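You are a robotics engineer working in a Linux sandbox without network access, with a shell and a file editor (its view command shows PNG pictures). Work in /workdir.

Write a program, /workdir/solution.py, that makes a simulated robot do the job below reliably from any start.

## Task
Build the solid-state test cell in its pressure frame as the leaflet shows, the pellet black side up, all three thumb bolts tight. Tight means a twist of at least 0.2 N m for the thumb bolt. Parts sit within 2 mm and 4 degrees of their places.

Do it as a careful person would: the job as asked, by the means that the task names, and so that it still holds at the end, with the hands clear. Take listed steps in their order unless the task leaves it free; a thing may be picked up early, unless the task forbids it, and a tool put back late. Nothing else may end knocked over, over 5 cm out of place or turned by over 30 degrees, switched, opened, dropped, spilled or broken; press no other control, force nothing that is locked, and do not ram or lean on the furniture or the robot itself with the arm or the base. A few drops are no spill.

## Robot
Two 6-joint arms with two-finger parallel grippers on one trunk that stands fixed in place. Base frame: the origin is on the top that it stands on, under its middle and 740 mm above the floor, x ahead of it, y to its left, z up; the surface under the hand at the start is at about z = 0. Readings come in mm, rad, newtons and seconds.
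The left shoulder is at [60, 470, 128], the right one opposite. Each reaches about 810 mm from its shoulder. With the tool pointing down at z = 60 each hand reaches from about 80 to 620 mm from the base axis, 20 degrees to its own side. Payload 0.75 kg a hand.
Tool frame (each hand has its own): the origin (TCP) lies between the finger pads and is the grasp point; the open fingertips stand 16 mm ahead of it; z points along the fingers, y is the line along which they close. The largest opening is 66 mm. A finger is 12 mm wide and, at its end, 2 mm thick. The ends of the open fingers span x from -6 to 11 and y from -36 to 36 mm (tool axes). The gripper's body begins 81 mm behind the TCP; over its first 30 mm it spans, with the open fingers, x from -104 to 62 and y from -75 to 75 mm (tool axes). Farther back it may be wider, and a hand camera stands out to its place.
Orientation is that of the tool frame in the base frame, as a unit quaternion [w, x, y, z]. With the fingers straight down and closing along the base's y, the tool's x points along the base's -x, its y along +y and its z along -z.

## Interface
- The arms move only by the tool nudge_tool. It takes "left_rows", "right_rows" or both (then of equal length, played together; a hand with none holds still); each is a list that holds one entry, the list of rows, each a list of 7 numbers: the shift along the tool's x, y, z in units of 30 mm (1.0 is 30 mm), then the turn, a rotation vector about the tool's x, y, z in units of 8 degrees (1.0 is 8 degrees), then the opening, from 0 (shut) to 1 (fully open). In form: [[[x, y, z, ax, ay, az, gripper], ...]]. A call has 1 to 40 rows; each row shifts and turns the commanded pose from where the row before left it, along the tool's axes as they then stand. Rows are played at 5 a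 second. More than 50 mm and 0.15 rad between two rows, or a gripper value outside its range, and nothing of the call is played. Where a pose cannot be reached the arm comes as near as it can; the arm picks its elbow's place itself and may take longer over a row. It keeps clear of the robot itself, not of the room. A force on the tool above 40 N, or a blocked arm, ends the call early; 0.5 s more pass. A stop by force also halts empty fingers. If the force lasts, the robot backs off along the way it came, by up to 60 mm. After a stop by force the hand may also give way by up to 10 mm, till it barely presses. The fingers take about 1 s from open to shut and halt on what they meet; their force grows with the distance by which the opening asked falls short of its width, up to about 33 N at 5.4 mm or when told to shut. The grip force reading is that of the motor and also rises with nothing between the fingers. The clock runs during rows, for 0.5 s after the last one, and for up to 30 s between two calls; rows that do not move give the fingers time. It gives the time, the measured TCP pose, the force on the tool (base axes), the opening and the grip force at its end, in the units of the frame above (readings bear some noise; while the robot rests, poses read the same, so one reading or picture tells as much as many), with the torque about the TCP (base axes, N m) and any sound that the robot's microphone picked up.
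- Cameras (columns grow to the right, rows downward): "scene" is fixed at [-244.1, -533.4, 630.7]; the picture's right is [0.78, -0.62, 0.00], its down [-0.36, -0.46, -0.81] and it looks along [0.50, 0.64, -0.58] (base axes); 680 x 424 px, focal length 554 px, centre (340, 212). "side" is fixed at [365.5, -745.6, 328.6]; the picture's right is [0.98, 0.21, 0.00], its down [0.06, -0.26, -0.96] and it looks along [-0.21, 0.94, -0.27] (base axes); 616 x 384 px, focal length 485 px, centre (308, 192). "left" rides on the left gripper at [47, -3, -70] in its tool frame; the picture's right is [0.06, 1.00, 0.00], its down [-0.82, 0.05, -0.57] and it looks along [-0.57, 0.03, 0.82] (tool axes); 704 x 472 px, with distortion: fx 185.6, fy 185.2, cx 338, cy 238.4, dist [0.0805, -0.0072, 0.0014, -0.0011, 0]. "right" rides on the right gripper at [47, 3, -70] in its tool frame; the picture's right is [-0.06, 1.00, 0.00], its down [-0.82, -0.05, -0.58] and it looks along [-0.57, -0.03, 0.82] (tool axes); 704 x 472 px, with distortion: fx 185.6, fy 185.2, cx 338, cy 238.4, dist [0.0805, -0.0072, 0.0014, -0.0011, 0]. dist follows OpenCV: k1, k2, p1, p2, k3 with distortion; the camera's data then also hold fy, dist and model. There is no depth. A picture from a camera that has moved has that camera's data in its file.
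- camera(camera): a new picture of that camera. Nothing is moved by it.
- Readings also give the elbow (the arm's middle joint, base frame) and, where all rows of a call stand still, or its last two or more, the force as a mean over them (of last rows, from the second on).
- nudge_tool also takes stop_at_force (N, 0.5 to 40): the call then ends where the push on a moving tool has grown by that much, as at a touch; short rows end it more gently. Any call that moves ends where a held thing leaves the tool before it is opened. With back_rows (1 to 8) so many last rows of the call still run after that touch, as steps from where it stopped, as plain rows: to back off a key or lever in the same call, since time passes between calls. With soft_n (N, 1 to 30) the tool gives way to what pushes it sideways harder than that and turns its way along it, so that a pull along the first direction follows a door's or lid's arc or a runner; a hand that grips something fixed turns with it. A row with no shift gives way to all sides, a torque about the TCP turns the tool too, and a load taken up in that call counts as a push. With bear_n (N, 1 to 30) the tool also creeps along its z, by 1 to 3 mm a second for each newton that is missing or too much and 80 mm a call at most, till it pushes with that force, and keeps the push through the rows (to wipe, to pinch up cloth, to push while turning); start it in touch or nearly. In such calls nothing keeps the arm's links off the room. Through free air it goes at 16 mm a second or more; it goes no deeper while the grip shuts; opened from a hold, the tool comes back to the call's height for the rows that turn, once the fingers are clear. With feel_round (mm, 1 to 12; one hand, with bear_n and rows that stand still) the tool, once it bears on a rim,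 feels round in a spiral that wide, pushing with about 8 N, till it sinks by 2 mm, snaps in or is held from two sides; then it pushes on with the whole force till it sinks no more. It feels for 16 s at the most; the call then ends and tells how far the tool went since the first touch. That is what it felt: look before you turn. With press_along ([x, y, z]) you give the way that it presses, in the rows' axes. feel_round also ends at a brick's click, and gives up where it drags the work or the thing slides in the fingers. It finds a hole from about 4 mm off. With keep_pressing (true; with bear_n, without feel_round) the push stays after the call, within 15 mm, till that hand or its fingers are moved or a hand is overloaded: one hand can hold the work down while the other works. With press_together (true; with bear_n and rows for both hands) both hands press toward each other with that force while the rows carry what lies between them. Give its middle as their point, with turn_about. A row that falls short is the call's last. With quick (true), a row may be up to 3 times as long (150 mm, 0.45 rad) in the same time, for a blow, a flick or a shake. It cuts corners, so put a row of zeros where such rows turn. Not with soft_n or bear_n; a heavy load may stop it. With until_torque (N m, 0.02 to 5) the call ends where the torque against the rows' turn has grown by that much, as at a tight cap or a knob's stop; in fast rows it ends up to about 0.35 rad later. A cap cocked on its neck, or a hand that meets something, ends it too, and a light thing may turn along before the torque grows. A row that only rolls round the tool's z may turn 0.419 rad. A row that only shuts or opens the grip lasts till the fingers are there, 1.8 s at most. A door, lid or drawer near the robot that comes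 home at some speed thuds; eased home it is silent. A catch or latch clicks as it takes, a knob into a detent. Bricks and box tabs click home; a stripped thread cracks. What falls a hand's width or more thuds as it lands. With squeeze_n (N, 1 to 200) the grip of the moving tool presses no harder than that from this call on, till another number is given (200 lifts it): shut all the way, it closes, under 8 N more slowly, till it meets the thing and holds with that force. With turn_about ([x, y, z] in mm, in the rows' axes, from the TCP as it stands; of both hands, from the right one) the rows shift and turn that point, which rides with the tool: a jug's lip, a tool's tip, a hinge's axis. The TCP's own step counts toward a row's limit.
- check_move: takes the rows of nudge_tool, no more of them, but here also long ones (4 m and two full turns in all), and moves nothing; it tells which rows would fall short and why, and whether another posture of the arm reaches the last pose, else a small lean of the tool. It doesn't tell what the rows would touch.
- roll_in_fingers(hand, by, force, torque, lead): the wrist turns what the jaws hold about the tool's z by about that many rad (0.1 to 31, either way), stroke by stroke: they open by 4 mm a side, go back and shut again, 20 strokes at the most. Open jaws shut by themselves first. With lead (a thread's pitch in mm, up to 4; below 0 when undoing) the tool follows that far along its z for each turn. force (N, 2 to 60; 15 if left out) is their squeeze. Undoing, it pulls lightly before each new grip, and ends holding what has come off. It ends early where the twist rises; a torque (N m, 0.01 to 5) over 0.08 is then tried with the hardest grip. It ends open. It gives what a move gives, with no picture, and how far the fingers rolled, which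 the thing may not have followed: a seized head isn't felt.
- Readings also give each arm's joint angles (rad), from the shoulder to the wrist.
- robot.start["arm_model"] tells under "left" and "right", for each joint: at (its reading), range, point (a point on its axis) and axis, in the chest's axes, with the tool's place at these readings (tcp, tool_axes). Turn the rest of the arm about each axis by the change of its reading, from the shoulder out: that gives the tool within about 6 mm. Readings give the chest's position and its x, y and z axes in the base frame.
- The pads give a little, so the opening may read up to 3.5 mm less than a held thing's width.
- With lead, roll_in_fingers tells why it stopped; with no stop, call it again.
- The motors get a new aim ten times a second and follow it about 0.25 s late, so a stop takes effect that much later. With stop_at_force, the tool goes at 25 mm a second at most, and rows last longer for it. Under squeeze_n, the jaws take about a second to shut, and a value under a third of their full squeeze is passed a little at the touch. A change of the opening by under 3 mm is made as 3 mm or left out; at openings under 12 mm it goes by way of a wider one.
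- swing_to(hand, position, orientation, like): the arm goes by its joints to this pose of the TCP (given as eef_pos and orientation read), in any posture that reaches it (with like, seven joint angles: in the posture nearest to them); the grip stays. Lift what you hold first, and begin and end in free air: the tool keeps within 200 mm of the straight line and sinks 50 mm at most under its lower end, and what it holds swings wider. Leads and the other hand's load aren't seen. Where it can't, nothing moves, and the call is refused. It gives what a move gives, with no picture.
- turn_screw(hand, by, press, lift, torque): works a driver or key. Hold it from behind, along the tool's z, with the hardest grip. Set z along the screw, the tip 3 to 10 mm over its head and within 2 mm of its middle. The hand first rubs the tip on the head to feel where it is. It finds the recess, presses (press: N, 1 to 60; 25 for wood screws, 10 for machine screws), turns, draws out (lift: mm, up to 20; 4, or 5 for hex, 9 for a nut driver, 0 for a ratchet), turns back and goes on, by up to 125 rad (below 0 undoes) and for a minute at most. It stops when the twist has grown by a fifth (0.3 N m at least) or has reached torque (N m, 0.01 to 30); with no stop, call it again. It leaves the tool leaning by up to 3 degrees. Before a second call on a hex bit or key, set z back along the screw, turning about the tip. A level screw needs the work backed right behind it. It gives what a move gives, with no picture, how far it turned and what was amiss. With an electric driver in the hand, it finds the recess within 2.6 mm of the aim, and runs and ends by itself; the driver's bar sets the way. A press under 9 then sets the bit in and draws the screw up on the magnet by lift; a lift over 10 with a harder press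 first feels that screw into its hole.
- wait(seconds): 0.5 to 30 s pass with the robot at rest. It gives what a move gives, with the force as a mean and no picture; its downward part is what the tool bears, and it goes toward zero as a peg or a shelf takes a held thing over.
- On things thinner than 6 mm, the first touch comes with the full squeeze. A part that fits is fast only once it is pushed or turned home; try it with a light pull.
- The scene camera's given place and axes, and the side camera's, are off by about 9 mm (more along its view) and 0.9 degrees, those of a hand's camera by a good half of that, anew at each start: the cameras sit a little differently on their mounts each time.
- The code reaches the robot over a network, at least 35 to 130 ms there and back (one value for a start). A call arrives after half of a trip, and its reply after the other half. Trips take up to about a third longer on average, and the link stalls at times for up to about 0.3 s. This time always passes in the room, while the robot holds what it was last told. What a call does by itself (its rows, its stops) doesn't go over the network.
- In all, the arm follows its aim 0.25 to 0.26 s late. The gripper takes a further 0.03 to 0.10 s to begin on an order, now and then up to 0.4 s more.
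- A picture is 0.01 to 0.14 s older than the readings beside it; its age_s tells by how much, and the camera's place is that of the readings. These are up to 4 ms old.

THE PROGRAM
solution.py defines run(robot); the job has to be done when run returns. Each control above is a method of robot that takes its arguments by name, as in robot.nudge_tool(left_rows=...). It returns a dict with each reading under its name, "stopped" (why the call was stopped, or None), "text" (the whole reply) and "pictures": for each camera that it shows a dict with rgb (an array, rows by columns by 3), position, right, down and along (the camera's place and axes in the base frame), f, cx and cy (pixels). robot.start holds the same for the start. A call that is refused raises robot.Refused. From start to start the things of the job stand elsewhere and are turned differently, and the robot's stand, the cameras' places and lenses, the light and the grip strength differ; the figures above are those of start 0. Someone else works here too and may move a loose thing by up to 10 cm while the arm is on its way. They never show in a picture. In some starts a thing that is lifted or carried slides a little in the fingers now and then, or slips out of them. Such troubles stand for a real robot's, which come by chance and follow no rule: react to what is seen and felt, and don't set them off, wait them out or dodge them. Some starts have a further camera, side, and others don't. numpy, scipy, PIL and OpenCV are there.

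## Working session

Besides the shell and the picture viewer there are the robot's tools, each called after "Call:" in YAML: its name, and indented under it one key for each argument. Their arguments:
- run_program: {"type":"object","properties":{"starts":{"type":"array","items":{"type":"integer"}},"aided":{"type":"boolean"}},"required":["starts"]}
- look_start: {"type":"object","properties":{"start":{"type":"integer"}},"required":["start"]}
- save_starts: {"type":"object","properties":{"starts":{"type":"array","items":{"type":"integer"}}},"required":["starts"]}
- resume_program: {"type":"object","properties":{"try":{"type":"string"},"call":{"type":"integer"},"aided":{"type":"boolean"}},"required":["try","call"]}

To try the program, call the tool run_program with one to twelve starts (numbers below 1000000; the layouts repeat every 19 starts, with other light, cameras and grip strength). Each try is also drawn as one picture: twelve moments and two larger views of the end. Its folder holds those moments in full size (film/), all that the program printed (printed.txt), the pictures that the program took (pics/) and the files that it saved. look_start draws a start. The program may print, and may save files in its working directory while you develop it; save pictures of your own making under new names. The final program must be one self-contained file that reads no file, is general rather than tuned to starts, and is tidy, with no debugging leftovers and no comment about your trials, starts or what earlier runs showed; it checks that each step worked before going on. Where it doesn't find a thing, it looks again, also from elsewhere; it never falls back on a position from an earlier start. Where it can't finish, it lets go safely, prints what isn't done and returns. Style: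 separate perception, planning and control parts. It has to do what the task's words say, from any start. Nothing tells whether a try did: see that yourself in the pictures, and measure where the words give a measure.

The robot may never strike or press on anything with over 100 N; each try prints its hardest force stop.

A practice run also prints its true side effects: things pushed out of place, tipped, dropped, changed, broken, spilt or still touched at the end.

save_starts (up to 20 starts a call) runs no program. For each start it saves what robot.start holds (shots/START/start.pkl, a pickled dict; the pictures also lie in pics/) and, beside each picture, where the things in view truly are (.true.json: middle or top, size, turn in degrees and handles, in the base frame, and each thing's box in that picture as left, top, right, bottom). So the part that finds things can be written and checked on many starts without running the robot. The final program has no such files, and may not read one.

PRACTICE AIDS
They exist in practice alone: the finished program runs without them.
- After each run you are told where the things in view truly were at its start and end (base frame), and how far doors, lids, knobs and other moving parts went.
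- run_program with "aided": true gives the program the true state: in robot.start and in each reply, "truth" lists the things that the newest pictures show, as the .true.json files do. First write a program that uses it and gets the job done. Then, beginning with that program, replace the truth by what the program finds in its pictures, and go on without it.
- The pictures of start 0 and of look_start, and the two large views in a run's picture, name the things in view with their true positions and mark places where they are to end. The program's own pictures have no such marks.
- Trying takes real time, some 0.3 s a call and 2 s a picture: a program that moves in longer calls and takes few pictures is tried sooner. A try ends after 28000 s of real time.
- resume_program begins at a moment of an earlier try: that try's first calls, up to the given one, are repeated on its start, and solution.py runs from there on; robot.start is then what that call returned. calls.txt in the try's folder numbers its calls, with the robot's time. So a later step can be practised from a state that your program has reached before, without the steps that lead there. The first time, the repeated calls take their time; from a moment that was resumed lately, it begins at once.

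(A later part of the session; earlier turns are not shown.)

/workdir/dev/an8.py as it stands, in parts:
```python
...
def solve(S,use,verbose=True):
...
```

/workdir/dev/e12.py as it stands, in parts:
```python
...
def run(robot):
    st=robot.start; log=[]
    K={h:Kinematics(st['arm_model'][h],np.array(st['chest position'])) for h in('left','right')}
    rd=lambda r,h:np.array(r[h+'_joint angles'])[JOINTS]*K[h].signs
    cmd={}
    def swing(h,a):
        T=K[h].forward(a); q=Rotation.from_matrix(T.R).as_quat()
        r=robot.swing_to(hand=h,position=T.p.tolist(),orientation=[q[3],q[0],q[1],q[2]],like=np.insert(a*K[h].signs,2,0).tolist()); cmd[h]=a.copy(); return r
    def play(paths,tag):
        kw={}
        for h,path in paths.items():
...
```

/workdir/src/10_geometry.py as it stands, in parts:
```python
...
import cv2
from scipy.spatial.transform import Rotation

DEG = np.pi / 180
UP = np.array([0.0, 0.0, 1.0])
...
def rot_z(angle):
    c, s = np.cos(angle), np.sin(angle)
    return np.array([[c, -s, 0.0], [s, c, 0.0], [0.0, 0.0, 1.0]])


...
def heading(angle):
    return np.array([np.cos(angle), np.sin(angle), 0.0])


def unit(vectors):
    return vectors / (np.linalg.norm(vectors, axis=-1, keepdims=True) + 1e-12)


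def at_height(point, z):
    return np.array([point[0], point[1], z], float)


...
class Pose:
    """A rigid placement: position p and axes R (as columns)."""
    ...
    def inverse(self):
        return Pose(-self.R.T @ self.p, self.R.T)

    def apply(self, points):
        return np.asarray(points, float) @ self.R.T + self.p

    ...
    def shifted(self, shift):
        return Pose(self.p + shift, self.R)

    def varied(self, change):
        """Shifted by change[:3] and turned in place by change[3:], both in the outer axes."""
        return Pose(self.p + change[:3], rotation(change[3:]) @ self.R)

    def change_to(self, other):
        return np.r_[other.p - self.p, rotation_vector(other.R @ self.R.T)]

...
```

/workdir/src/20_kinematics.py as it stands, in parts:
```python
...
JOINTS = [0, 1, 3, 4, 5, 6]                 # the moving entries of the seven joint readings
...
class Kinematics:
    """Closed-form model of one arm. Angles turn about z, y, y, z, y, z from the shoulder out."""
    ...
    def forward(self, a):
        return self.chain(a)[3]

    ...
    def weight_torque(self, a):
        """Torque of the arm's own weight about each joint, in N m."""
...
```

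```bash
cd /workdir; cat > src/30_picture.py <<'E'


# =====================================================================
# Perception: pictures and the fitting of outlines
# =====================================================================

EDGE_COLOURS = np.array([[0.333, 0.333, 0.333], [-1.6, 1.6, 0.0], [0.6, 0.6, -1.2]], np.float32)

# Corners of the finger on the +y side, from its pad's plane, in tool axes.
FINGER_HULL = np.array([[-3.0, 0.0, 16.0], [8.0, 0.0, 16.0], [-3.0, 2.0, 16.0], [8.0, 2.0, 16.0],
                        [-27.0, 0.0, -42.0], [27.0, 0.0, -42.0], [-27.0, 26.0, -42.0], [27.0, 26.0, -42.0],
                        [-22.0, 0.0, -66.0], [22.0, 0.0, -66.0], [-22.0, 26.0, -66.0], [22.0, 26.0, -66.0]])


def camera_pose(data):
    axes = np.array([data["right"], data["down"], data["along"]], float).T
    return Pose(data["position"], Rotation.from_matrix(axes).as_matrix())


class Picture:
    """A hand camera's picture, with the best known pose of the tool and of the camera on it."""

    def __init__(self, data, angles, tool, mount, opening):
        self.rgb = data["rgb"]
        self.size = np.array(self.rgb.shape[1::-1])
        self.focal = np.array([data["f"], data["fy"]], float)
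        self.centre = np.array([data["cx"], data["cy"]], float)
        self.distortion = np.array(data["dist"], float)
        self.angles, self.tool, self.mount, self.opening = angles, tool, mount, opening
        self.colours = self.rgb.astype(np.float32) @ EDGE_COLOURS.T
        self.colours[:, :, 0] = cv2.GaussianBlur(self.colours[:, :, 0], (0, 0), 0.5)
        self.colours[:, :, 1:] = cv2.GaussianBlur(self.colours[:, :, 1:], (0, 0), 0.9)
        self.masked = np.zeros(self.rgb.shape[:2], np.uint8)

    @property
    def camera(self):
        return self.tool @ self.mount

    def pixels(self, local):
        """Pixels of points given in the camera's axes; far outside for points out of view."""
        flat = local[..., :2] / np.maximum(local[..., 2:], 1e-3)
        x, y = flat[..., :1], flat[..., 1:]
        r2 = np.minimum(x * x + y * y, 6.0)
        k1, k2, p1, p2, _ = self.distortion
        skew = np.concatenate([2 * p1 * x * y + p2 * (r2 + 2 * x * x), p1 * (r2 + 2 * y * y) + 2 * p2 * x * y], -1)
        bent = flat * (1 + k1 * r2 + k2 * r2 * r2) + np.where(r2 < 6.0, skew, 0.0)
        return np.clip(bent * self.focal + self.centre, -5000, 5000)

    def project(self, points):
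        return self.pixels(self.camera.local(points))

    def mask_fingers(self):
        self.masked[:] = 0
        for side in (1, -1):
            corners = (FINGER_HULL + [0, self.opening / 2, 0]) * [1, side, 1]
            share = np.linspace(0, 1, 7)[:, None, None, None]
            local = self.mount.local((corners[:, None] * share + corners[None] * (1 - share)).reshape(-1, 3))
            outline = self.pixels(local[local[:, 2] > 5]).astype(np.int32)
            cv2.fillConvexPoly(self.masked, cv2.convexHull(outline), 1)
        self.masked = cv2.dilate(self.masked, np.ones((5, 5), np.uint8))

    def shows(self, pixels):
        inside = np.all((pixels > 3) & (pixels < self.size - 4), axis=-1)
        index = np.where(inside[..., None], pixels + 0.5, 0).astype(int)
        return inside & (self.masked[index[..., 1], index[..., 0]] == 0)

    def normals(self, points, tangents):
        pixels = self.project(points)
        return pixels, unit(self.project(points + 0.1 * tangents) - pixels)[..., ::-1] * [1, -1]

    def nearest_edges(self, pixels, normals, reach):
        """For each pixel, the offset along its normal to a strong edge nearby, and that edge's worth."""
        steps = np.arange(-reach - 1, reach + 1.01, 0.5)
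        line = pixels[:, None] + steps[None, :, None] * normals[:, None]
        profile = sum(cv2.remap(self.colours, (line + side * normals[:, None, ::-1] * [1, -1]).astype(np.float32),
                                None, cv2.INTER_CUBIC, borderMode=cv2.BORDER_REPLICATE) for side in (-1, 0, 1)) / 3
        slope = np.linalg.norm(profile[:, 2:] - profile[:, :-2], axis=2)
        slope /= 0.5 * profile[:, :, 0].mean(axis=1, keepdims=True) + 40
        before, here, after = slope[:, :-2], slope[:, 1:-1], slope[:, 2:]
        offsets = steps[2:-2] + np.clip(0.25 * (before - after) / np.minimum(before - 2 * here + after, -1e-9), -1, 1)
        strength = np.where((here >= before) & (here > after), here, 0.0)
        best = (np.minimum(strength, 0.3) * np.exp(-(offsets / reach) ** 2)).argmax(axis=1)
        rows = np.arange(len(best))
        return offsets[rows, best], np.clip((strength[rows, best] - 0.03) / 0.08, 0, 1)

    def best_shifts(self, pixels, normals, reach, count=1):
        """The pixel shifts at which an outline lies best on the picture's edges."""
        low = np.maximum(pixels.min(axis=0).astype(int) - reach - 6, 0)
        high = np.minimum(pixels.max(axis=0).astype(int) + reach + 7, self.size)
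        window = np.s_[low[1]:high[1], low[0]:high[0]]
        soft = cv2.GaussianBlur(self.colours[window], (0, 0), 0.9)
        scale = (self.masked[window] == 0)[:, :, None] / (4 * soft[:, :, :1] + 320)
        gx, gy = cv2.Sobel(soft, -1, 1, 0) * scale, cv2.Sobel(soft, -1, 0, 1) * scale
        xx, xy, yy = (np.pad((a * b).sum(axis=2), reach + 1) for a, b in ((gx, gx), (gx, gy), (gy, gy)))
        score = np.zeros((2 * reach + 1, 2 * reach + 1), np.float32)
        for (u, v), (nx, ny) in zip(np.round(pixels).astype(int) - low + 1, normals):
            near = np.s_[v:v + 2 * reach + 1, u:u + 2 * reach + 1]
            across = np.abs(nx * nx * xx[near] + 2 * nx * ny * xy[near] + ny * ny * yy[near])
            along = np.abs(xx[near] + yy[near] - across)
            score += np.clip(np.sqrt(across) - np.sqrt(along), -0.02, 0.07)
        rows, columns = np.nonzero(score == cv2.dilate(score, np.ones((5, 5), np.uint8)))
        order = np.argsort(-score[rows, columns])[:count]
        return np.c_[columns[order], rows[order]] - reach


class Fit:
    """A pose found in a picture. support: the share of the expected outline that lies on edges."""

    def __init__(self, pose, support=0.0, points=0, information=None):
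        self.pose, self.support, self.points, self.information = pose, support, points, information


def visible_outline(picture, shape, pose, blockers=()):
    eye = picture.camera.p
    points, tangents = shape.outline(pose.local(eye))
    points, tangents = pose.apply(points), tangents @ pose.R.T
    seen = picture.shows(picture.project(points))
    for other, place in blockers:
        seen &= ~other.hides(place.local(points), place.local(eye), -1.0)
    return points[seen], tangents[seen]


def refine_pose(picture, shape, start, expected, doubt, blockers, reaches):
    """Draws an outline onto the nearby edges. doubt: covariance of the pose about the expected one."""
    pose, prior = start, np.linalg.inv(doubt)
    for reach in reaches:
        points, tangents = visible_outline(picture, shape, pose, blockers)
        if len(points) < 8:
            return Fit(pose)
        pixels, normals = picture.normals(points, tangents)
        offsets, worth = picture.nearest_edges(pixels, normals, reach)
        edges, own = pixels + normals * offsets[:, None], pose.local(points)
        slopes = np.stack([((picture.project(points + 0.1 * axis) - pixels) * normals).sum(axis=1) / 0.1
                           for axis in np.eye(3)], axis=1)
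        jacobian = np.c_[slopes, np.cross(points - pose.p, slopes)]
        for round_ in range(4):
            errors = ((picture.project(pose.apply(own)) - edges) * normals).sum(axis=1)
            weights = worth / (1 + (errors / max(0.8, 0.6 * reach * 0.7 ** round_)) ** 2) ** 2 / 0.6 ** 2
            information = jacobian.T @ (jacobian * weights[:, None])
            pull = jacobian.T @ (weights * errors) + prior @ expected.change_to(pose)
            pose = pose.varied(-np.linalg.solve(information + prior, pull))
    agreed = float((worth * np.exp(-(errors / 0.9) ** 4)).sum())
    return Fit(pose, agreed / len(points), len(points), information)


def fit_pose(picture, shape, expected, doubt, search=0.0, blockers=(), tries=3):
    """Finds a shape within about search mm of where it is expected."""
    doubt = np.diag(np.square(doubt)) if np.ndim(doubt) == 1 else doubt
    points, tangents = visible_outline(picture, shape, expected, blockers)
    if len(points) < 8:
        return Fit(expected)
    if not search:
        return refine_pose(picture, shape, expected, expected, doubt, blockers, (3, 2, 2))
    pixels, normals = picture.normals(points, tangents)
    middle = points.mean(axis=0)
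    slopes = np.array([picture.project(middle + axis) - picture.project(middle) for axis in np.eye(3)]).T
    spread = doubt[:3, :3] @ slopes.T @ np.linalg.inv(slopes @ doubt[:3, :3] @ slopes.T + 1e-3 * np.eye(2))
    reach = int(np.clip(search * np.abs(slopes).max(), 3, 60))
    fits = [refine_pose(picture, shape, expected.shifted(spread @ shift), expected, doubt, blockers,
                        (6, 4, 3, 2, 2) if shape.radius > 40 else (3, 2, 2))
            for shift in picture.best_shifts(pixels, normals, reach, tries)]
    return max(fits, key=lambda fit: fit.support * min(1.0, fit.points / (0.7 * len(points))))
E
cat > src/40_shapes.py <<'E'


# =====================================================================
# Perception: shapes of the parts (mm; each stands on its origin)
# =====================================================================

def circle(radius, z, centre=(0.0, 0.0), spacing=2.0):
    count = max(16, int(2 * np.pi * radius / spacing))
    angles = np.arange(count) * 2 * np.pi / count
    out = np.c_[np.cos(angles), np.sin(angles), np.zeros(count)]
    return at_height(centre, z) + radius * out, np.cross(UP, out)


def segment(a, b, spacing=2.0):
    a, b = np.array(a, float), np.array(b, float)
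    count = max(1, int(np.linalg.norm(b - a) / spacing))
    return a + (b - a) * ((np.arange(count) + 0.5) / count)[:, None], np.tile(unit(b - a), (count, 1))


def joined(curves):
    return np.vstack([c[0] for c in curves]), np.vstack([c[1] for c in curves])


def sight_lines(points, eye, low, high):
    """Ends of the stretch of each line of sight that runs between two heights, and whether there is one."""
    rise = eye[2] - points[:, 2]
    rise = np.where(np.abs(rise) < 1e-6, 1e-6, rise)
    shares = np.sort(np.clip((np.array([[low], [high]]) - points[:, 2]) / rise, 0, 1), axis=0)
    first, last = (points[:, :2] + (eye - points)[:, :2] * share[:, None] for share in shares)
    return first, last, shares[1] > shares[0] + 1e-9


class Turned:
    """A round part made of tubes (inner radius, outer radius, bottom, top), with rims (radius, z) that show."""

    def __init__(self, tubes, rims, flanks=()):
        self.tubes, self.flanks = tubes, flanks
        self.radius = max(tube[1] for tube in tubes)
        self.height = max(tube[3] for tube in tubes)
        self.rims = joined([circle(radius, z, spacing=min(2.0, radius / 5)) for radius, z in rims])

    def outline(self, eye):
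        curves = [self.rims]
        for radius, low, high in self.flanks:
            if np.hypot(eye[0], eye[1]) > radius + 3:
                half = np.arccos(radius / np.hypot(eye[0], eye[1]))
                for side in (half, -half):
                    foot = radius * heading(np.arctan2(eye[1], eye[0]) + side)
                    curves.append(segment(at_height(foot, low), at_height(foot, high), 2.5))
        points, tangents = joined(curves)
        seen = ~self.hides(points, eye, 0.7)
        return points[seen], tangents[seen]

    def hides(self, points, eye, slack):
        hidden = np.zeros(len(points), bool)
        for inner, outer, low, high in self.tubes:
            first, last, passes = sight_lines(points, eye, low + 0.1 * slack, high - 0.1 * slack)
            way = last - first
            share = np.clip(-(first * way).sum(axis=1) / ((way * way).sum(axis=1) + 1e-9), 0, 1)
            nearest = np.linalg.norm(first + way * share[:, None], axis=1)
            farthest = np.maximum(np.linalg.norm(first, axis=1), np.linalg.norm(last, axis=1))
            hidden |= passes & (nearest < outer - slack) & ((farthest > inner + slack) | (inner == 0))
        return hidden


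class Slab:
    """A convex plate with rounded corners, known by the outline of its top and by marks on it."""

    def __init__(self, corners, rounding, height, marks=(), knob=None):
        self.corners, self.rounding, self.height, self.knob = np.array(corners, float), rounding, height, knob
        self.radius = np.linalg.norm(self.corners, axis=1).max() + rounding
        ways = unit(np.roll(self.corners, -1, axis=0) - self.corners)
        self.outward = ways[:, ::-1] * [1, -1]
        curves = list(marks)
        for i, corner in enumerate(self.corners):
            out, before = self.outward[i], self.outward[i - 1]
            following = self.corners[(i + 1) % len(ways)]
            curves.append(segment(at_height(corner + rounding * out, height),
                                  at_height(following + rounding * out, height), 3.0))
            points, tangents = circle(rounding, height, corner, 3.0)
            arc = unit(points[:, :2] - corner) @ unit(out + before) > out @ unit(out + before)
            curves.append((points[arc], tangents[arc]))
        self.edges = joined(curves)

    def outline(self, eye):
        if self.knob is None:
            return self.edges
        points, tangents = joined([self.edges, self.knob.outline(eye)])
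        seen = ~self.knob.hides(points, eye, 0.7)
        return points[seen], tangents[seen]

    def distance(self, flat):
        """Plan-view distance of points from the plate's edge; negative inside."""
        from_corners = flat[:, None] - self.corners
        inside = (from_corners * self.outward).sum(axis=2).max(axis=1)
        ways = np.roll(self.corners, -1, axis=0) - self.corners
        share = np.clip((from_corners * ways).sum(axis=2) / (ways * ways).sum(axis=1), 0, 1)
        outside = np.linalg.norm(from_corners - share[:, :, None] * ways, axis=2).min(axis=1)
        return np.where(inside < 0, inside, outside) - self.rounding

    def hides(self, points, eye, slack):
        first, last, passes = sight_lines(points, eye, 0.0, self.height)
        return passes & (np.minimum(self.distance(first), self.distance(last)) < -slack)


def rectangle(length, width, rounding):
    x, y = length / 2 - rounding, width / 2 - rounding
    return [(x, -y), (x, y), (-x, y), (-x, -y)]


BOLT_PLACES = [45.0 * heading(angle * DEG) for angle in (90, 210, 330)]
BASE_TOP = 21.0
BASE = Slab(rectangle(124.0, 124.0, 8.0), 8.0, BASE_TOP)
E
cat > dev/load.py <<'E'
import glob,pickle,sys
for f in sorted(glob.glob('/workdir/src/*.py')): exec(compile(open(f).read(),f,'exec'))
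np.set_printoptions(linewidth=220,suppress=True,precision=2)
def old_pictures(run):
    """pictures of the early data runs with nominal poses"""
    L=pickle.load(open(f'/workdir/runs/{run}/log.pkl','rb')); st=L[0]['r']; last=st; out=[]
    K={h:Kinematics(st['arm_model'][h],np.array([0,0,128.])) for h in('left','right')}
    rd=lambda r,h:np.array(r[h+'_joint angles'])[JOINTS]*K[h].signs
    M={h:K[h].forward(rd(st,h)).inverse()@camera_pose(st['pictures'][h]) for h in K}
    for e in L:
        if 'left_eef_pos' in e['r']: last=e['r']
        if e['call']=='camera' and e['kw']['camera'] in K:
            h=e['kw']['camera']; a=rd(last,h)
            p=Picture(e['r']['pictures'][h],a,K[h].forward(a),M[h],last[h+'_opening']); p.h=h; p.tag=e['tag']; p.truth=e['r'].get('truth'); out.append(p)
    return out,K,M,st
def sheet(ims,cols,name):
    ims=list(ims)
    while len(ims)%cols: ims.append(ims[0]*0)
    cv2.imwrite(name,np.vstack([np.hstack(ims[i:i+cols]) for i in range(0,len(ims),cols)]))
def crop(pic,pts,size=300,half=None,extra=(),centre=None):
    uv=pic.project(pts); c=(uv.min(0)+uv.max(0))/2 if centre is None else centre; half=half or np.ptp(uv,axis=0).max()/2+8; k=size/(2*half)
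    A=np.array([[k,0,size/2-k*c[0]],[0,k,size/2-k*c[1]]]); im=cv2.warpAffine(np.ascontiguousarray(pic.rgb[:,:,::-1]),A,(size,size),flags=cv2.INTER_CUBIC)
    for col,P in[((0,0,255),pts)]+list(extra):
        if len(P):
            for u in pic.project(P)@A[:,:2].T+A[:,2]: cv2.circle(im,(int(u[0]*4),int(u[1]*4)),4,col,-1,cv2.LINE_AA,2)
    return im
E
cat > dev/an16.py <<'E'
exec(open('dev/load.py').read())
P,K,M,st=old_pictures('012_start0')
print(M['left'].p,M['left'].R,M['right'].p,M['right'].R)
ims=[]
for p in P[0:5:2]+P[5:10:2]:
    p.mask_fingers(); im=p.rgb[:,:,::-1].copy(); im[cv2.Canny(p.masked*255,1,2)>0]=(0,0,255); ims.append(cv2.resize(im,None,fx=.75,fy=.75))
sheet(ims,3,'tmp/a.png')
E
python3 dev/an16.py
```

```text
[ 46.62  -2.19 -69.82] [[ 0.06 -0.82 -0.58]
 [ 1.    0.05  0.03]
 [ 0.   -0.58  0.82]] [ 46.62   2.8  -70.92] [[-0.06 -0.82 -0.58]
 [ 1.   -0.05 -0.04]
 [ 0.   -0.58  0.82]]
```

View /workdir/tmp/a.png

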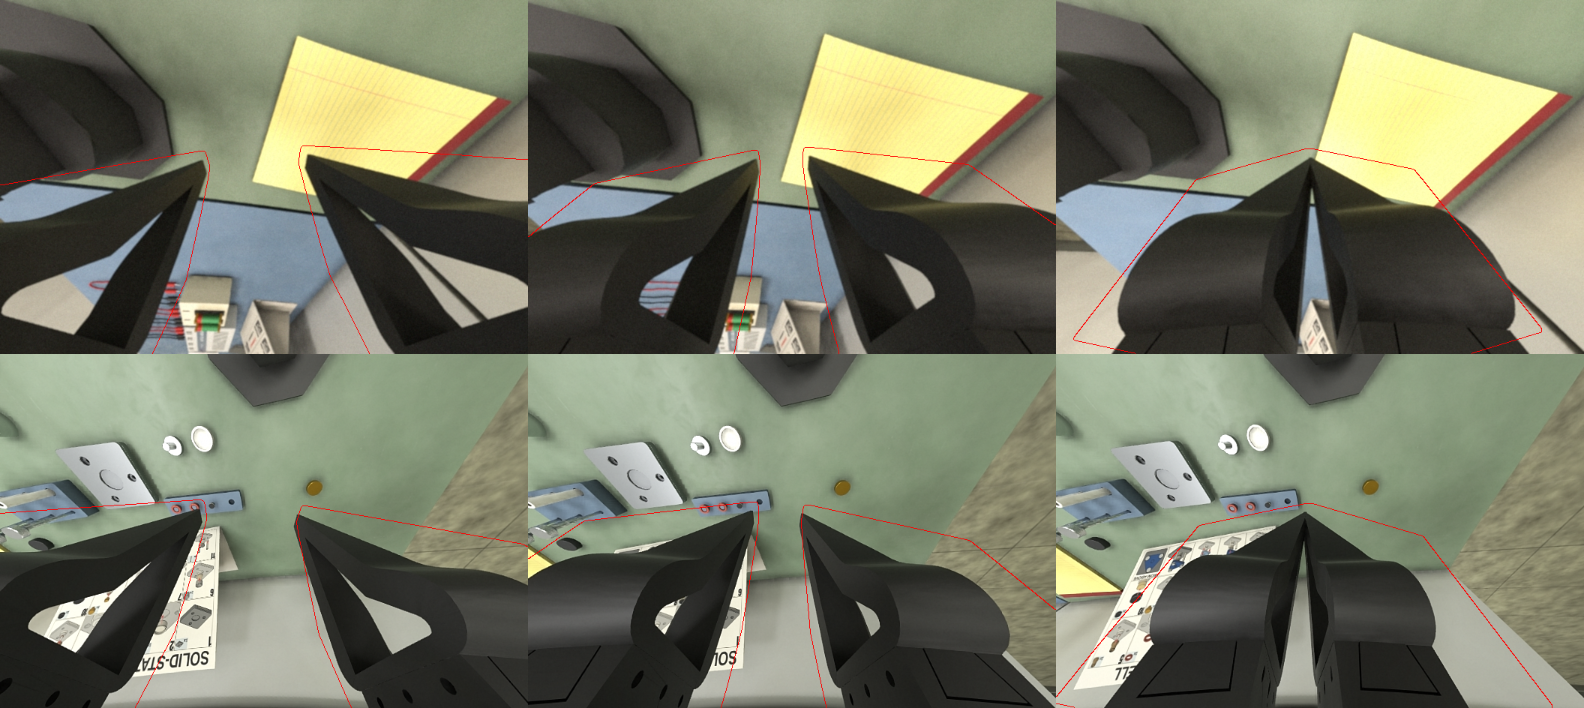

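```bash
cd /workdir; cat >> src/40_shapes.py <<'E'


class Fingertips:
    """The edges of both fingertips that the hand's own camera sees, in tool axes."""

    radius = 60.0
    EDGES = np.array([[[20.0, 15.0, -22.0], [6.0, 1.0, 16.0]],
                      [[6.0, 0.5, 16.0], [-3.0, 0.0, 16.0]],
                      [[-3.0, 0.0, 16.0], [-18.0, 1.0, -22.0]]])

    def __init__(self, opening):
        self.opening = opening

    def outline(self, eye):
        curves = [segment(*((edge + [0, self.opening / 2, 0]) * [1, side, 1]), 1.0)
                  for edge in self.EDGES for side in (1, -1)]
        return joined([(points[1:-1], tangents[1:-1]) for points, tangents in curves])
E
cat > src/50_calibration.py <<'E'


# =====================================================================
# Perception: where the tool and its camera truly are
# =====================================================================

class Calibration:
    """One arm's hidden errors: joint offsets, bending under weight, and the camera's seat on the hand."""

    DOUBT = np.r_[np.full(6, 0.03), 0.002, 0.002, 0.02, 0.02, np.full(3, 5.0), np.full(3, 0.01)]
    USUAL_TORQUE = np.array([0.0, 6.0, 3.4, 0.0, 0.0, 0.0])

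    def __init__(self, kinematics, nominal_mount):
        self.kinematics, self.nominal_mount = kinematics, nominal_mount
        self.values = np.zeros(len(self.DOUBT))
        self.finger_sightings, self.base_sightings = [], []

    def deflection(self, a):
        load = self.kinematics.weight_torque(a) - self.USUAL_TORQUE
        return self.values[:6] + np.r_[0.0, self.values[6:10], 0.0] * load

    def tool(self, a):
        return self.kinematics.forward(a + self.deflection(a))

    def angles_for(self, pose):
        """The joint readings at which the tool truly has this pose, or None."""
        a = self.kinematics.inverse(pose)
        return None if a is None else a - self.deflection(a - self.values[:6])

    @property
    def mount(self):
        return self.nominal_mount.varied(self.values[10:])

    def note_fingers(self, picture, fit):
        turn = np.kron(np.eye(2), picture.tool.R)
        doubt = np.linalg.inv(turn.T @ fit.information @ turn) * 4 + np.diag(np.square([0.15] * 3 + [0.002] * 3))
        self.finger_sightings.append((picture.camera.inverse() @ fit.pose, np.linalg.cholesky(np.linalg.inv(doubt)).T))

    def note_base(self, picture, fit):
        doubt = np.linalg.inv(fit.information + 1e-6 * np.eye(6)) + reading_doubt(picture, fit.pose.p)
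        self.base_sightings.append((picture.angles, picture.camera.inverse() @ fit.pose,
                                    np.linalg.cholesky(np.linalg.inv(doubt)).T))

    def misfits(self, base):
        mount = self.mount
        parts = [weight @ Pose(np.zeros(3)).change_to(mount @ seen) for seen, weight in self.finger_sightings]
        parts += [weight @ base.change_to(self.tool(a) @ mount @ seen) for a, seen, weight in self.base_sightings]
        return [part / (1 + part @ part / 30) ** 0.25 for part in parts] + [self.values / self.DOUBT]


def reading_doubt(picture, point, shift=0.35, turn=0.002):
    """Covariance of a thing's pose that comes from the unknown rest of the camera's own pose."""
    carry = np.eye(6)
    carry[:3, 3:] = np.cross(np.eye(3), point - picture.camera.p).T
    return carry @ np.diag(np.square([shift] * 3 + [turn] * 3)) @ carry.T


def calibrate(calibrations, base):
    """Fits both arms' errors and the base's place on the table to all sightings; returns that place."""
    count = len(Calibration.DOUBT)

    def misfits(x):
        moved = base.varied(np.array([x[0], x[1], 0, 0, 0, x[2]]))
        parts = [x[:3] / [50.0, 50.0, 1.0]]
        for i, calibration in enumerate(calibrations):
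            calibration.values = x[3 + i * count:3 + (i + 1) * count]
            parts += calibration.misfits(moved)
        return np.concatenate(parts)

    x = np.concatenate([np.zeros(3)] + [c.values for c in calibrations])
    scale = np.concatenate([[5.0, 5.0, 0.02]] + [c.DOUBT for c in calibrations])
    x = least_squares(misfits, x, x_scale=scale, max_nfev=8).x
    misfits(x)
    return base.varied(np.array([x[0], x[1], 0, 0, 0, x[2]]))


def find_fingertips(picture):
    shape, doubt = Fingertips(picture.opening), [6.0] * 3 + [0.012] * 3
    picture.masked[:] = 0
    fits = [fit_pose(picture, shape, picture.tool.shifted(depth * picture.camera.R[:, 2]), doubt, 16.0, tries=2)
            for depth in (-12, -6, 0, 6, 12)]
    picture.mask_fingers()
    return max(fits, key=lambda fit: fit.support)
E
sed -i 's/^from scipy.spatial.transform import Rotation/from scipy.optimize import least_squares\nfrom scipy.spatial.transform import Rotation/' src/10_geometry.py
python3 - <<'E'
s=open('/workdir/dev/load.py').read()
s=s.replace("M={h:K[h].forward(rd(st,h)).inverse()@camera_pose(st['pictures'][h]) for h in K}","M={h:Pose(st[h+'_eef_pos'],Rotation.from_quat(np.roll(st[h+'_orientation'],-1)).as_matrix()).inverse()@camera_pose(st['pictures'][h]) for h in K}")
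s+='''
def old_calibrated(st_,fingers=True):
    P,K,M,st=old_pictures(f'011_start{st_}'); C={h:Calibration(K[h],M[h]) for h in K}
    t=[t for t in st['truth'] if t['name']=='pressure frame base'][0]; base=Pose(at_height(t['centre'],0),rot_z(t['yaw']*DEG))
    def update():
        for p in P: p.tool=C[p.h].tool(p.angles); p.mount=C[p.h].mount; p.mask_fingers()
    if fingers:
        for h in K:
            for p in [p for p in P if p.h==h and p.tag=='survey'][:2]:
                f=find_fingertips(p)
                if f.support>.6: C[h].note_fingers(p,f)
        base=calibrate(list(C.values()),base)
    update()
    for search,doubt in((35,[15]*3+[.05]*3),(4,[3]*3+[.02]*3)):
        for h in K: C[h].base_sightings=[]
        for p in P:
            f=fit_pose(p,BASE,base,doubt,search); p.basefit=f
            if f.support*f.points>(100 if search>10 else 70) and f.support>.75: C[p.h].note_base(p,f)
        base=calibrate(list(C.values()),base); update()
    return P,C,base,st
'''
open('/workdir/dev/load.py','w').write(s)
E
cat > dev/an17.py <<'E'
exec(open('dev/load.py').read())
import time
out=[];ims=[]
for s in(0,5,7,10,14,16):
    t=time.time(); P,C,base,st=old_calibrated(s,False)
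    for h in C:
        v=C[h].values; m=C[h].misfits(base)[:-1]
        p=[p for p in P if p.h==h and p.tag=='survey'][0]
        rgb=np.median([q.rgb for q in P if q.h==h],0).astype(np.uint8)
        q=Picture(dict(rgb=rgb,f=p.focal[0],fy=p.focal[1],cx=p.centre[0],cy=p.centre[1],dist=p.distortion),p.angles,Pose([0,0,0]),C[h].mount,66.1)
        print(s,h,len(m),np.median([x@x for x in m]).round(1),v[:6]/DEG,v[6:10]/DEG,v[10:13],v[13:]/DEG,round(time.time()-t))
        out.append((q,len(m))); ims.append(crop(q,Fingertips(66.1).outline(0)[0][::2],400,110,centre=np.array([335,250])))
pickle.dump(out,open('tmp/fing.pkl','wb')); sheet(ims,4,'tmp/a.png')
E
python3 dev/an17.py
```

```text
0 left 17 1.5 [ 0.43  0.01  0.05 -1.48 -0.06 -2.55] [-0.01 -0.14 -0.25 -0.01] [ 6.51  1.09 -1.15] [-0.41 -0.6  -0.3 ] 4
0 right 5 2.0 [-0.53 -0.34  0.66  1.89 -0.49 -0.8 ] [ 0.08  0.01  0.49 -0.2 ] [ 2.14 -0.84  3.42] [-0.04 -0.06 -0.08] 4
5 left 12 1.2 [-0.19  0.52 -0.49  1.4  -0.57  0.64] [-0.04 -0.02 -0.38 -0.25] [ 4.42 -6.48 -3.78] [ 0.35 -0.51  0.14] 5
5 right 21 3.3 [ 0.53  0.43  0.2  -0.89 -2.58 -0.04] [ 0.   -0.18 -0.26 -0.37] [2.6  0.1  0.51] [ 0.03  0.35 -0.  ] 5
7 left 16 1.5 [-0.05  0.23 -0.44  0.13 -0.07 -3.76] [-0.01  0.01 -0.43 -0.02] [ 0.23 -1.13 -0.72] [ 0.34  0.55 -0.41] 4
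7 right 14 1.7 [ 0.76  0.57 -0.7  -2.29 -0.11  1.34] [-0.01  0.05 -0.42  0.09] [ 3.32  6.3  -5.77] [0.42 0.51 0.08] 4
10 left 12 2.3 [-0.21  0.04  0.05  1.63  1.42 -1.91] [-0.02 -0.06 -0.22 -0.06] [ 1.82 -2.34 -4.06] [ 0.39  0.1  -0.19] 4
10 right 18 4.2 [ 2.25  0.26 -0.42 -5.   -0.15 -1.74] [-0.06 -0.04 -0.29  0.05] [1.45 5.6  6.51] [-0.36 -0.12 -0.25] 5
14 left 18 2.7 [-1.52  0.27 -0.66  3.62 -0.64 -1.75] [-0.04 -0.05 -0.01 -0.07] [-2.06  7.26 -0.98] [ 0.01  0.46 -0.27] 5
14 right 18 1.4 [-0.31  0.74 -1.04 -0.16  1.39  0.56] [-0.04  0.02 -0.45  0.45] [ 3.94 -3.29 -5.76] [0.45 0.29 0.1 ] 6
16 left 17 1.6 [-0.52 -0.16  0.47  0.15 -2.31  3.55] [-0.    0.02 -0.3  -0.07] [-4.23 -3.43  8.04] [-0.16 -0.27  0.43] 4
16 right 6 1.6 [-0.87  0.02 -0.24  1.32  0.59 -2.35] [ 0.01  0.04  0.17 -0.4 ] [ 1.43 -2.24 -9.45] [ 0.11  0.05 -0.24] 4
```

View /workdir/tmp/a.png

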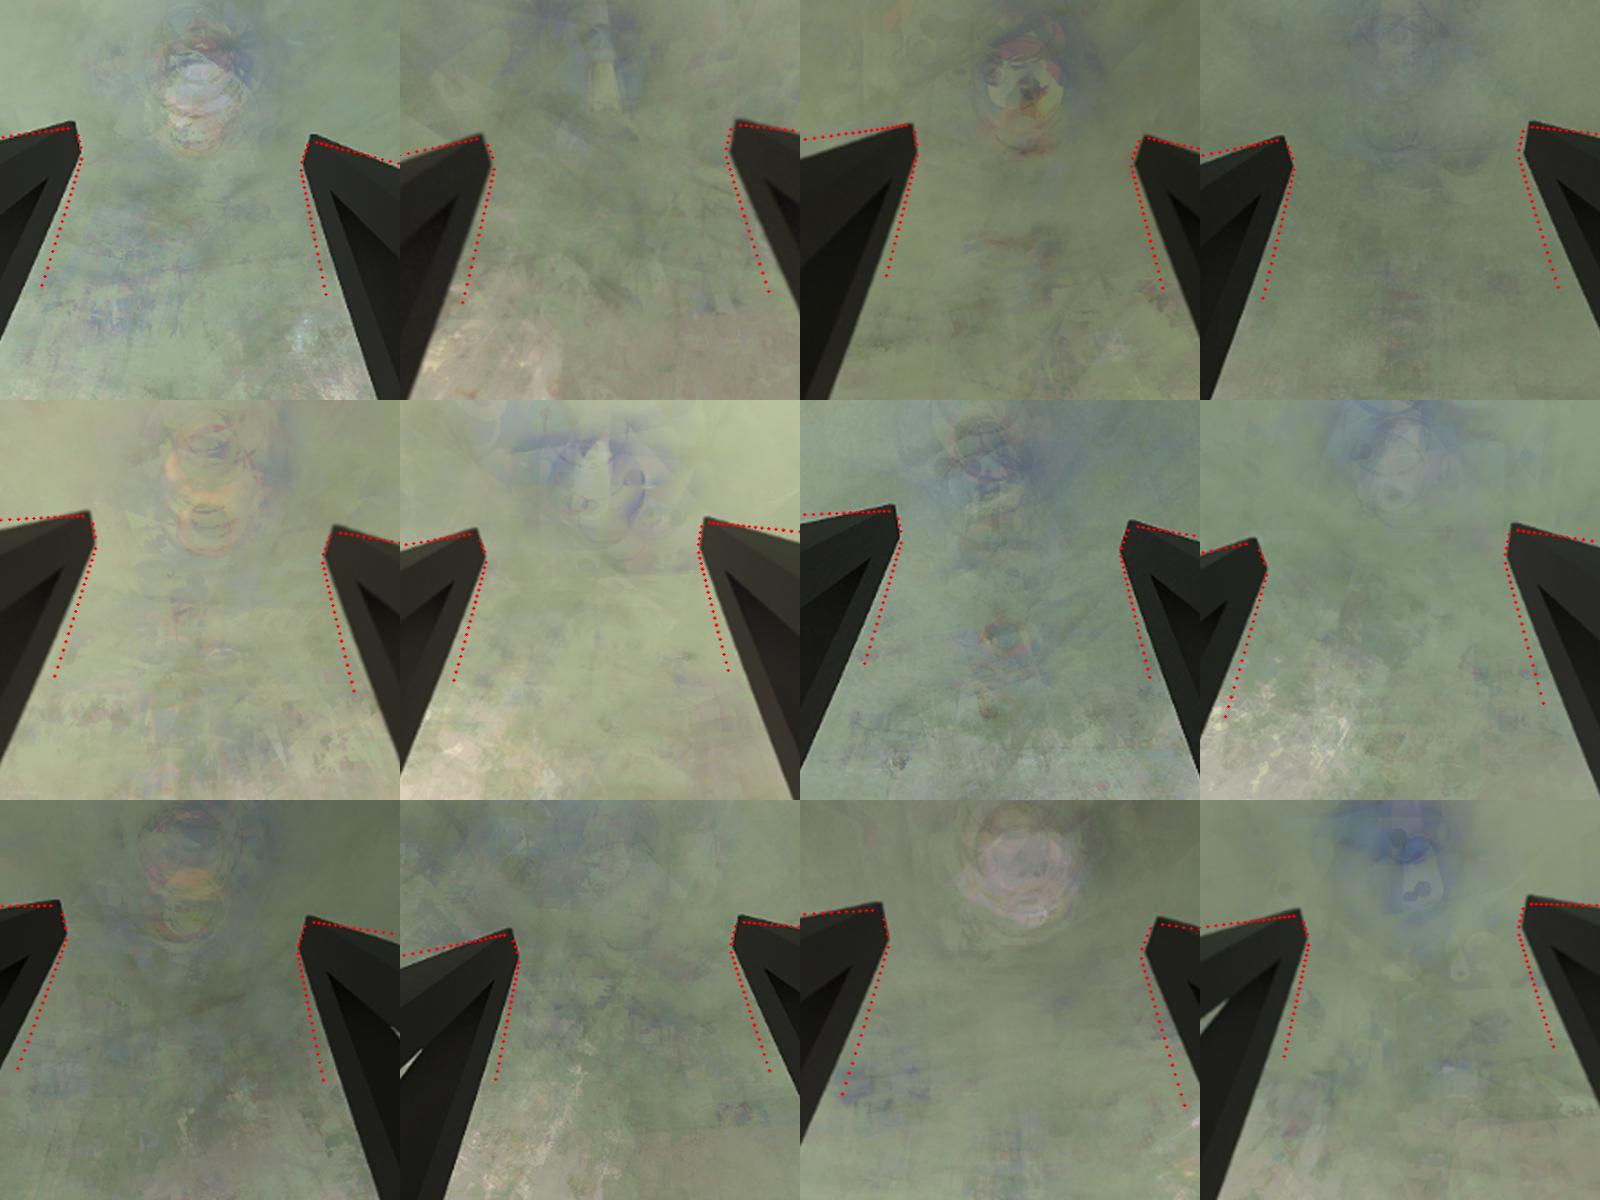

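```bash
cd /workdir; cat > dev/an18.py <<'E'
exec(open('dev/load.py').read())
F=pickle.load(open('tmp/fing.pkl','rb')); views=[(q,i) for i,(q,n) in enumerate(F)]
P,K,M,st=old_pictures('012_start0')
for p in P:
    if p.opening>10: i=0 if p.h=='left' else 1; p.tool=Pose([0,0,0]); p.mount=F[i][0].mount; views.append((p,i))
E0=np.array([[[20.0, 17.0, -22.0], [7.0, 1.0, 16.0]],[[7.0, 0.5, 16.0], [-2.0, 0.0, 16.0]],[[-2.0, 0.0, 16.0], [-18.0, 4.0, -22.0]]])
sh=np.linspace(.08,.92,14)
def pts(E,op):
    X=[];T=[]
    for e in E:
        for s in(1,-1):
            g=(e+[0,op/2,0])*[1,s,1]; X.append(g[0]+(g[1]-g[0])*sh[:,None]); T.append(np.tile(unit(g[1]-g[0]),(len(sh),1)))
    return np.vstack(X),np.vstack(T)
pr=np.r_[np.array([[[3,3,.01],[1.5,1,.3]],[[1.5,1,.3],[1.5,1,.3]],[[1.5,1,.3],[3,3,.01]]]).ravel(),np.concatenate([np.r_[[.5 if n>10 else 2]*3,[.005]*3] for q,n in F])]
x=np.zeros(len(pr))
def model(x,p,i):
    X,T=pts(E0+x[:18].reshape(3,2,3),p.opening); return Pose([0,0,0]).varied(x[18+6*i:24+6*i]).apply(X),T
for reach in(8,6,4,2,2):
    obs=[]
    for p,i in views:
        uv,n=p.normals(*model(x,p,i)); o,w=p.nearest_edges(uv,n,reach); obs.append((uv+n*o[:,None],n,w))
    def res(x): return np.concatenate([((p.project(model(x,p,i)[0])-e)*n).sum(1)*w/.4 for (p,i),(e,n,w) in zip(views,obs)]+[x/pr])
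    x=least_squares(res,x,x_scale=pr,loss='soft_l1',max_nfev=6).x; r=res(x)[:-len(x)]*.4; print(reach,np.median(np.abs(r)),np.mean(np.abs(r)>.7))
print((E0+x[:18].reshape(3,2,3)).round(2).tolist()); print(x[18:].reshape(-1,6)*[1,1,1,57,57,57]); print(np.median(r.reshape(len(views),6,-1),axis=2))
E
python3 dev/an18.py
```

```text
8 0.2848576726272488 0.13273809523809524
6 0.07888000306822227 0.002380952380952381
4 0.06281187118246641 0.0005952380952380953
2 0.06395434086764423 0.0005952380952380953
2 0.06390196377313434 0.0005952380952380953
[[[15.5, 18.16, -22.0], [7.97, 1.32, 16.05]], [[7.22, 0.19, 15.76], [-1.81, 0.07, 15.57]], [[-1.74, 0.02, 15.98], [-15.53, 3.83, -22.0]]]
[[ 0.46 -0.05 -0.14  0.1  -0.12 -0.2 ]
 [ 0.56  0.21 -2.08 -0.02 -0.26 -0.06]
 [-0.51  0.32 -1.39  0.18  0.02 -0.18]
 [ 0.44  0.58 -1.88  0.02 -0.01 -0.21]
 [-0.    0.01 -0.13  0.23  0.04 -0.54]
 [-0.06  0.25 -0.28 -0.11  0.02  0.12]
 [-0.22 -0.43  0.37  0.12  0.13  0.05]
 [-0.18  0.24  0.13 -0.13  0.01 -0.4 ]
 [-0.31  0.18  0.36  0.31  0.08  0.04]
 [ 0.16  0.21  0.04 -0.09 -0.01 -0.08]
 [ 0.36  0.46 -0.49  0.13 -0.02  0.2 ]
 [ 1.03  0.2  -0.95 -0.16  0.06 -0.21]]
[[ 0.02 -0.02 -0.08  0.07 -0.03 -0.13]
 [ 0.08  0.07  0.27 -0.04  0.13  0.11]
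 [-0.02  0.01  0.01 -0.   -0.05  0.02]
 [ 0.05  0.01 -0.07  0.02  0.05 -0.02]
 [-0.03  0.03  0.05 -0.05 -0.05  0.04]
 [-0.    0.01 -0.02 -0.01 -0.    0.05]
 [ 0.01 -0.05 -0.04  0.01  0.07 -0.06]
 [ 0.04  0.01 -0.06  0.03  0.09 -0.02]
 [-0.02 -0.06 -0.02  0.04  0.01 -0.07]
 [ 0.06  0.02 -0.04 -0.    0.08 -0.  ]
 [-0.05 -0.06 -0.03  0.04  0.   -0.05]
 [ 0.03  0.05  0.02 -0.03 -0.01  0.04]
 [-0.07  0.1   0.05 -0.07 -0.02  0.14]
 [-0.    0.05 -0.01 -0.06 -0.1   0.19]
 [ 0.04  0.09 -0.16 -0.01 -0.13  0.26]
 [ 0.07  0.18 -0.14 -0.1  -0.04  0.17]
 [ 0.03 -0.02 -0.06  0.05 -0.01 -0.1 ]
 [-0.06 -0.08 -0.02  0.05 -0.   -0.05]
 [-0.05 -0.09  0.04  0.02  0.03 -0.08]
 [-0.13 -0.13  0.25 -0.08  0.11 -0.19]]
```

```bash
cd /workdir; python3 - <<'E'
import re
s=open('src/40_shapes.py').read()
a=s.index('    EDGES = np.array'); b=s.index('    def __init__(self, opening)')
s=s[:a]+'''    EDGES = np.array([[[15.5, 18.16, -22.0], [7.97, 1.32, 16.05]],
                      [[7.22, 0.19, 15.76], [-1.81, 0.07, 15.57]],
                      [[-1.74, 0.02, 15.98], [-15.53, 3.83, -22.0]]])

'''+s[b:]
open('src/40_shapes.py','w').write(s)
s=open('src/30_picture.py').read()
a=s.index('FINGER_HULL = '); b=s.index('def camera_pose')
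s=s[:a]+'''FINGER_HULL = np.array([[-1.8, 0.0, 16.0], [7.3, 0.0, 16.0], [8.0, 1.3, 16.0], [-22.0, 5.5, -42.0], [22.0, 5.5, -42.0],
                        [-22.0, 30.0, -42.0], [22.0, 30.0, -42.0], [-22.0, 7.0, -66.0], [22.0, 7.0, -66.0],
                        [-22.0, 30.0, -66.0], [22.0, 30.0, -66.0]])


'''+s[b:]
open('src/30_picture.py','w').write(s)
E
cat > dev/an19.py <<'E'
exec(open('dev/load.py').read())
D={}
for s in(0,5,7,10,14,16):
    P,C,base,st=old_calibrated(s)
    t=[t for t in st['truth'] if t['name']=='pressure frame base'][0]
    print(s,base.p-at_height(t['centre'],0),round(base.yaw/DEG-t['yaw'],1),[(len(c.finger_sightings),len(c.base_sightings),np.median([x@x for x in c.misfits(base)[:-1]]).round(1)) for c in C.values()])
    for p in P: p.colours=None; p.masked=None
    D[s]=(P,base,st['truth'])
pickle.dump(D,open('tmp/cal.pkl','wb'))
E
python3 dev/an19.py
cat >> dev/load.py <<'E'
def calibrated_pictures():
    D=pickle.load(open('/workdir/tmp/cal.pkl','rb'))
    for s,(P,base,truth) in D.items():
        for p in P: p.start=s; p.base=base; yield p
def revive(p):
    q=Picture(dict(rgb=p.rgb,f=p.focal[0],fy=p.focal[1],cx=p.centre[0],cy=p.centre[1],dist=p.distortion),p.angles,p.tool,p.mount,p.opening); q.mask_fingers()
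    for k in('tag','truth','h','start','base'): setattr(q,k,getattr(p,k,None))
    return q
E
cat > dev/an20.py <<'E'
exec(open('dev/load.py').read())
SH={'white insulator cup':([(0,20,0,10),(16.5,20,10,14)],[(20,14),(16.7,14),(20,0),(16.3,10)],[(20,0,14)],0),
'steel piston':([(0,16,0,14),(0,6.5,14,38)],[(16,14),(6.5,38),(16,0),(6.5,14)],[(6.5,14,38),(16,0,14)],0),
'cell body':([(7,20,0,6),(7,15,6,35),(11.5,15,35,38)],[(15,38),(11.5,38),(7,35),(20,6),(20,0),(15,6)],[(15,6,38)],0),
'steel jacket':([(16,20,0,24)],[(20,24),(16,24),(20,0),(16,0)],[(20,0,24)],0),
'brass piston':([(0,6.5,0,10),(0,16,10,24)],[(16,24),(16,10),(6.5,0)],[(16,10,24)],0),
'black insulator cap':([(0,20,0,14)],[(20,14),(20,0)],[(20,0,14)],0),
'cell pellet':([(0,6.5,0,6)],[(6.5,6),(6.5,0)],[],22),
'seal ring':([(7,11,0,4)],[(11,3.5),(7,3.5),(11,.5)],[],22),
'spacer sleeve':([(3.5,7,0,91)],[(7,91),(3.7,91)],[(7,25,91)],8),
'thumb bolt':([(0,3,0,109),(0,13,109,119)],[(13,119),(13,109)],[(3,40,109)],3.5)}
ALL=list(calibrated_pictures()); ims=[]
for name in sys.argv[1].split(','):
    name=[n for n in SH if name in n][0]; tubes,rims,fl,z0=SH[name]; V=[]
    for p in ALL:
        for t in p.truth or []:
            if t['name']==name and np.linalg.norm(p.camera.p-t['centre'])<(260 if 'jack' in name else 185):
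                q=revive(p); S=Turned(tubes,rims,fl); f=fit_pose(q,S,Pose(at_height(t['centre'],z0)),[5,5,.6,1e-4,1e-4,1e-4],8)
                if f.points>.8*len(S.outline(f.pose.local(q.camera.p))[0]) and f.support>.4: V.append((q,f.pose.p,t))
    V=V[:24]; g=np.array(rims,float); x=np.zeros(g.size+len(fl)+3*len(V)); pr=np.r_[np.full(g.size+len(fl),2.),np.tile([3,3,.5],len(V))]
    def pts(x,i):
        G=g+x[:g.size].reshape(-1,2); o=V[i][1]+x[g.size+len(fl)+3*i:][:3]; eye=V[i][0].camera.p-V[i][1]; cs=[]
        for k,(r,z) in enumerate(g):
            X,T=circle(r,z,spacing=r/6); vis=~Turned(tubes,rims[:1]).hides(X,eye,.7) if 0 else VIS[i][k]
            X=X*[G[k,0]/r,G[k,0]/r,0]+[0,0,G[k,1]]; cs.append((X[vis]+o,T[vis]))
        for k,(r,lo,hi) in enumerate(fl):
            X,T=FL[i][k]; s=(r+x[g.size+k])/r; cs.append((X*[s,s,1]+o,T))
        return cs
    VIS=[];FL=[]
    for q,o,t in V:
        eye=q.camera.p-o; VIS.append([~S.hides(circle(r,z,spacing=r/6)[0],eye,.7)&q.shows(q.project(circle(r,z,spacing=r/6)[0]+o)) for r,z in g])
        F=[]
        for f_ in fl:
            S2=Turned(tubes,[(1,-500)],[f_]); X,T=S2.outline(eye); m=X[:,2]>-1; m&=q.shows(q.project(X+o)); F.append((X[m],T[m]))
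        FL.append(F)
    for reach in(4,3,2,2):
        obs=[]
        for i,(q,o,t) in enumerate(V):
            uv,n=q.normals(*joined(pts(x,i))); of,w=q.nearest_edges(uv,n,reach); obs.append((uv+n*of[:,None],n,w))
        def res(x): return np.concatenate([((V[i][0].project(joined(pts(x,i))[0])-e)*n).sum(1)*w/.4 for i,(e,n,w) in enumerate(obs)]+[x/pr])
        x=least_squares(res,x,x_scale=pr,loss='cauchy',max_nfev=4).x
    r=res(x)[:-len(x)]*.4; lab=np.concatenate([np.concatenate([np.full(len(c[0]),k) for k,c in enumerate(pts(x,i))]) for i in range(len(V))]); w=np.concatenate([o[2] for o in obs])
    print(name,len(V),(g+x[:g.size].reshape(-1,2)).round(2).tolist(),[round(f_[0]+x[g.size+k],2) for k,f_ in enumerate(fl)],'worth',[w[lab==k].mean().round(2) for k in range(lab.max()+1) if (lab==k).any()],'rms',[np.sqrt((r[lab==k]**2).mean()).round(2) for k in range(lab.max()+1) if (lab==k).any()])
    err=np.array([V[i][1]+x[g.size+len(fl)+3*i:][:3]-at_height(V[i][2]['centre'],z0) for i in range(len(V))]); print('   pos err mean',err.mean(0),'sd',err.std(0))
    for i in np.linspace(0,len(V)-1,6).astype(int): ims.append(crop(V[i][0],joined(pts(x,i))[0],260))
sheet(ims,6,sys.argv[2])
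E
(python3 dev/an20.py "cup,steel pis,body,jack,brass" tmp/a.png & python3 dev/an20.py "cap,pellet,ring,sleeve,bolt" tmp/b.png; wait) | sed 's/np.float64(\([^)]*\))/\1/g; s/np.float32(\([^)]*\))/\1/g'
```

```text
0 [-0.93 -1.91  0.  ] -0.5 [(2, 19, np.float64(1.6)), (2, 5, np.float64(1.7))]
5 [4.51 0.37 0.  ] 0.2 [(2, 12, np.float64(1.3)), (2, 21, np.float64(4.4))]
7 [ 2.04 -1.58  0.  ] 0.4 [(2, 14, np.float64(1.2)), (2, 15, np.float64(1.7))]
10 [-3.69  0.19  0.  ] 0.4 [(2, 12, np.float64(2.2)), (2, 18, np.float64(4.3))]
14 [1.02 0.22 0.  ] -0.5 [(2, 18, np.float64(2.5)), (2, 18, np.float64(1.4))]
16 [ 3.78 -1.39  0.  ] -0.0 [(2, 17, np.float64(1.9)), (2, 6, np.float64(1.8))]
black insulator cap 15 [[20.13, 13.67], [20.01, 0.74]] [20.05] worth [0.99, 1.0, 1.0] rms [0.48, 0.34, 0.12]
   pos err mean [ 1.65 -0.06  0.04] sd [2.57 1.25 0.68]
cell pellet 24 [[6.53, 6.23], [6.58, 2.27]] [] worth [1.0, 0.98] rms [0.31, 0.62]
   pos err mean [ 0.36 -0.09 -0.08] sd [3.23 1.29 0.68]
seal ring 24 [[11.13, 3.23], [6.76, 3.32], [11.09, 3.03]] [] worth [1.0, 1.0, 1.0] rms [0.33, 0.37, 0.36]
   pos err mean [ 2.61 -1.08 -0.4 ] sd [2.55 1.57 0.39]
spacer sleeve 24 [[6.97, 91.31], [3.31, 90.93]] [7.04] worth [1.0, 1.0, 0.97] rms [0.36, 0.22, 0.3]
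   pos err mean [ 2.67 -0.85  0.02] sd [3.04 1.41 0.66]
thumb bolt 24 [[12.94, 119.01], [12.65, 109.2]] [2.76] worth [0.95, 0.86, 0.95] rms [0.64, 0.65, 0.55]
   pos err mean [ 1.17 -0.4  -0.93] sd [3.04 0.99 0.78]
white insulator cup 21 [[20.04, 14.04], [16.49, 13.25], [20.09, 1.13], [16.41, 10.14]] [19.99] worth [1.0, 0.92, 0.93, 0.98, 0.98] rms [0.2, 0.42, 0.53, 0.69, 0.53]
   pos err mean [ 2.14 -0.36  0.09] sd [2.31 1.77 0.37]
steel piston 21 [[15.79, 13.43], [6.42, 38.96], [15.97, 2.22], [6.43, 13.66]] [6.43, 15.64] worth [0.99, 0.96, 0.77, 0.91, 0.95, 0.91] rms [0.31, 0.84, 0.59, 0.45, 0.5, 0.59]
   pos err mean [ 0.99 -0.9  -1.11] sd [3.67 0.78 0.58]
cell body 12 [[15.06, 37.67], [11.76, 37.86], [6.64, 35.46], [20.17, 5.68], [20.09, 0.68], [15.09, 6.27]] [14.99] worth [0.98, 0.83, 1.0, 1.0, 0.99, 0.72, 0.81] rms [0.51, 0.38, 0.18, 0.36, 0.61, 0.35, 0.6]
   pos err mean [ 3.6  -0.63  0.15] sd [1.34 0.92 0.61]
steel jacket 23 [[19.87, 24.17], [15.97, 24.54], [20.14, 0.53], [15.47, 0.89]] [19.74] worth [0.95, 0.98, 0.64, 0.68, 0.67] rms [0.39, 0.65, 0.29, 0.48, 0.63]
   pos err mean [-0.39 -0.2  -0.87] sd [3.16 1.38 1.3 ]
brass piston 12 [[16.17, 23.31], [16.1, 12.14], [6.84, 0.41]] [16.05] worth [1.0, 0.89, 1.0, 1.0] rms [0.54, 0.59, 0.25, 0.55]
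   pos err mean [ 3.81  0.9  -0.6 ] sd [2.56 1.49 1.21]
```

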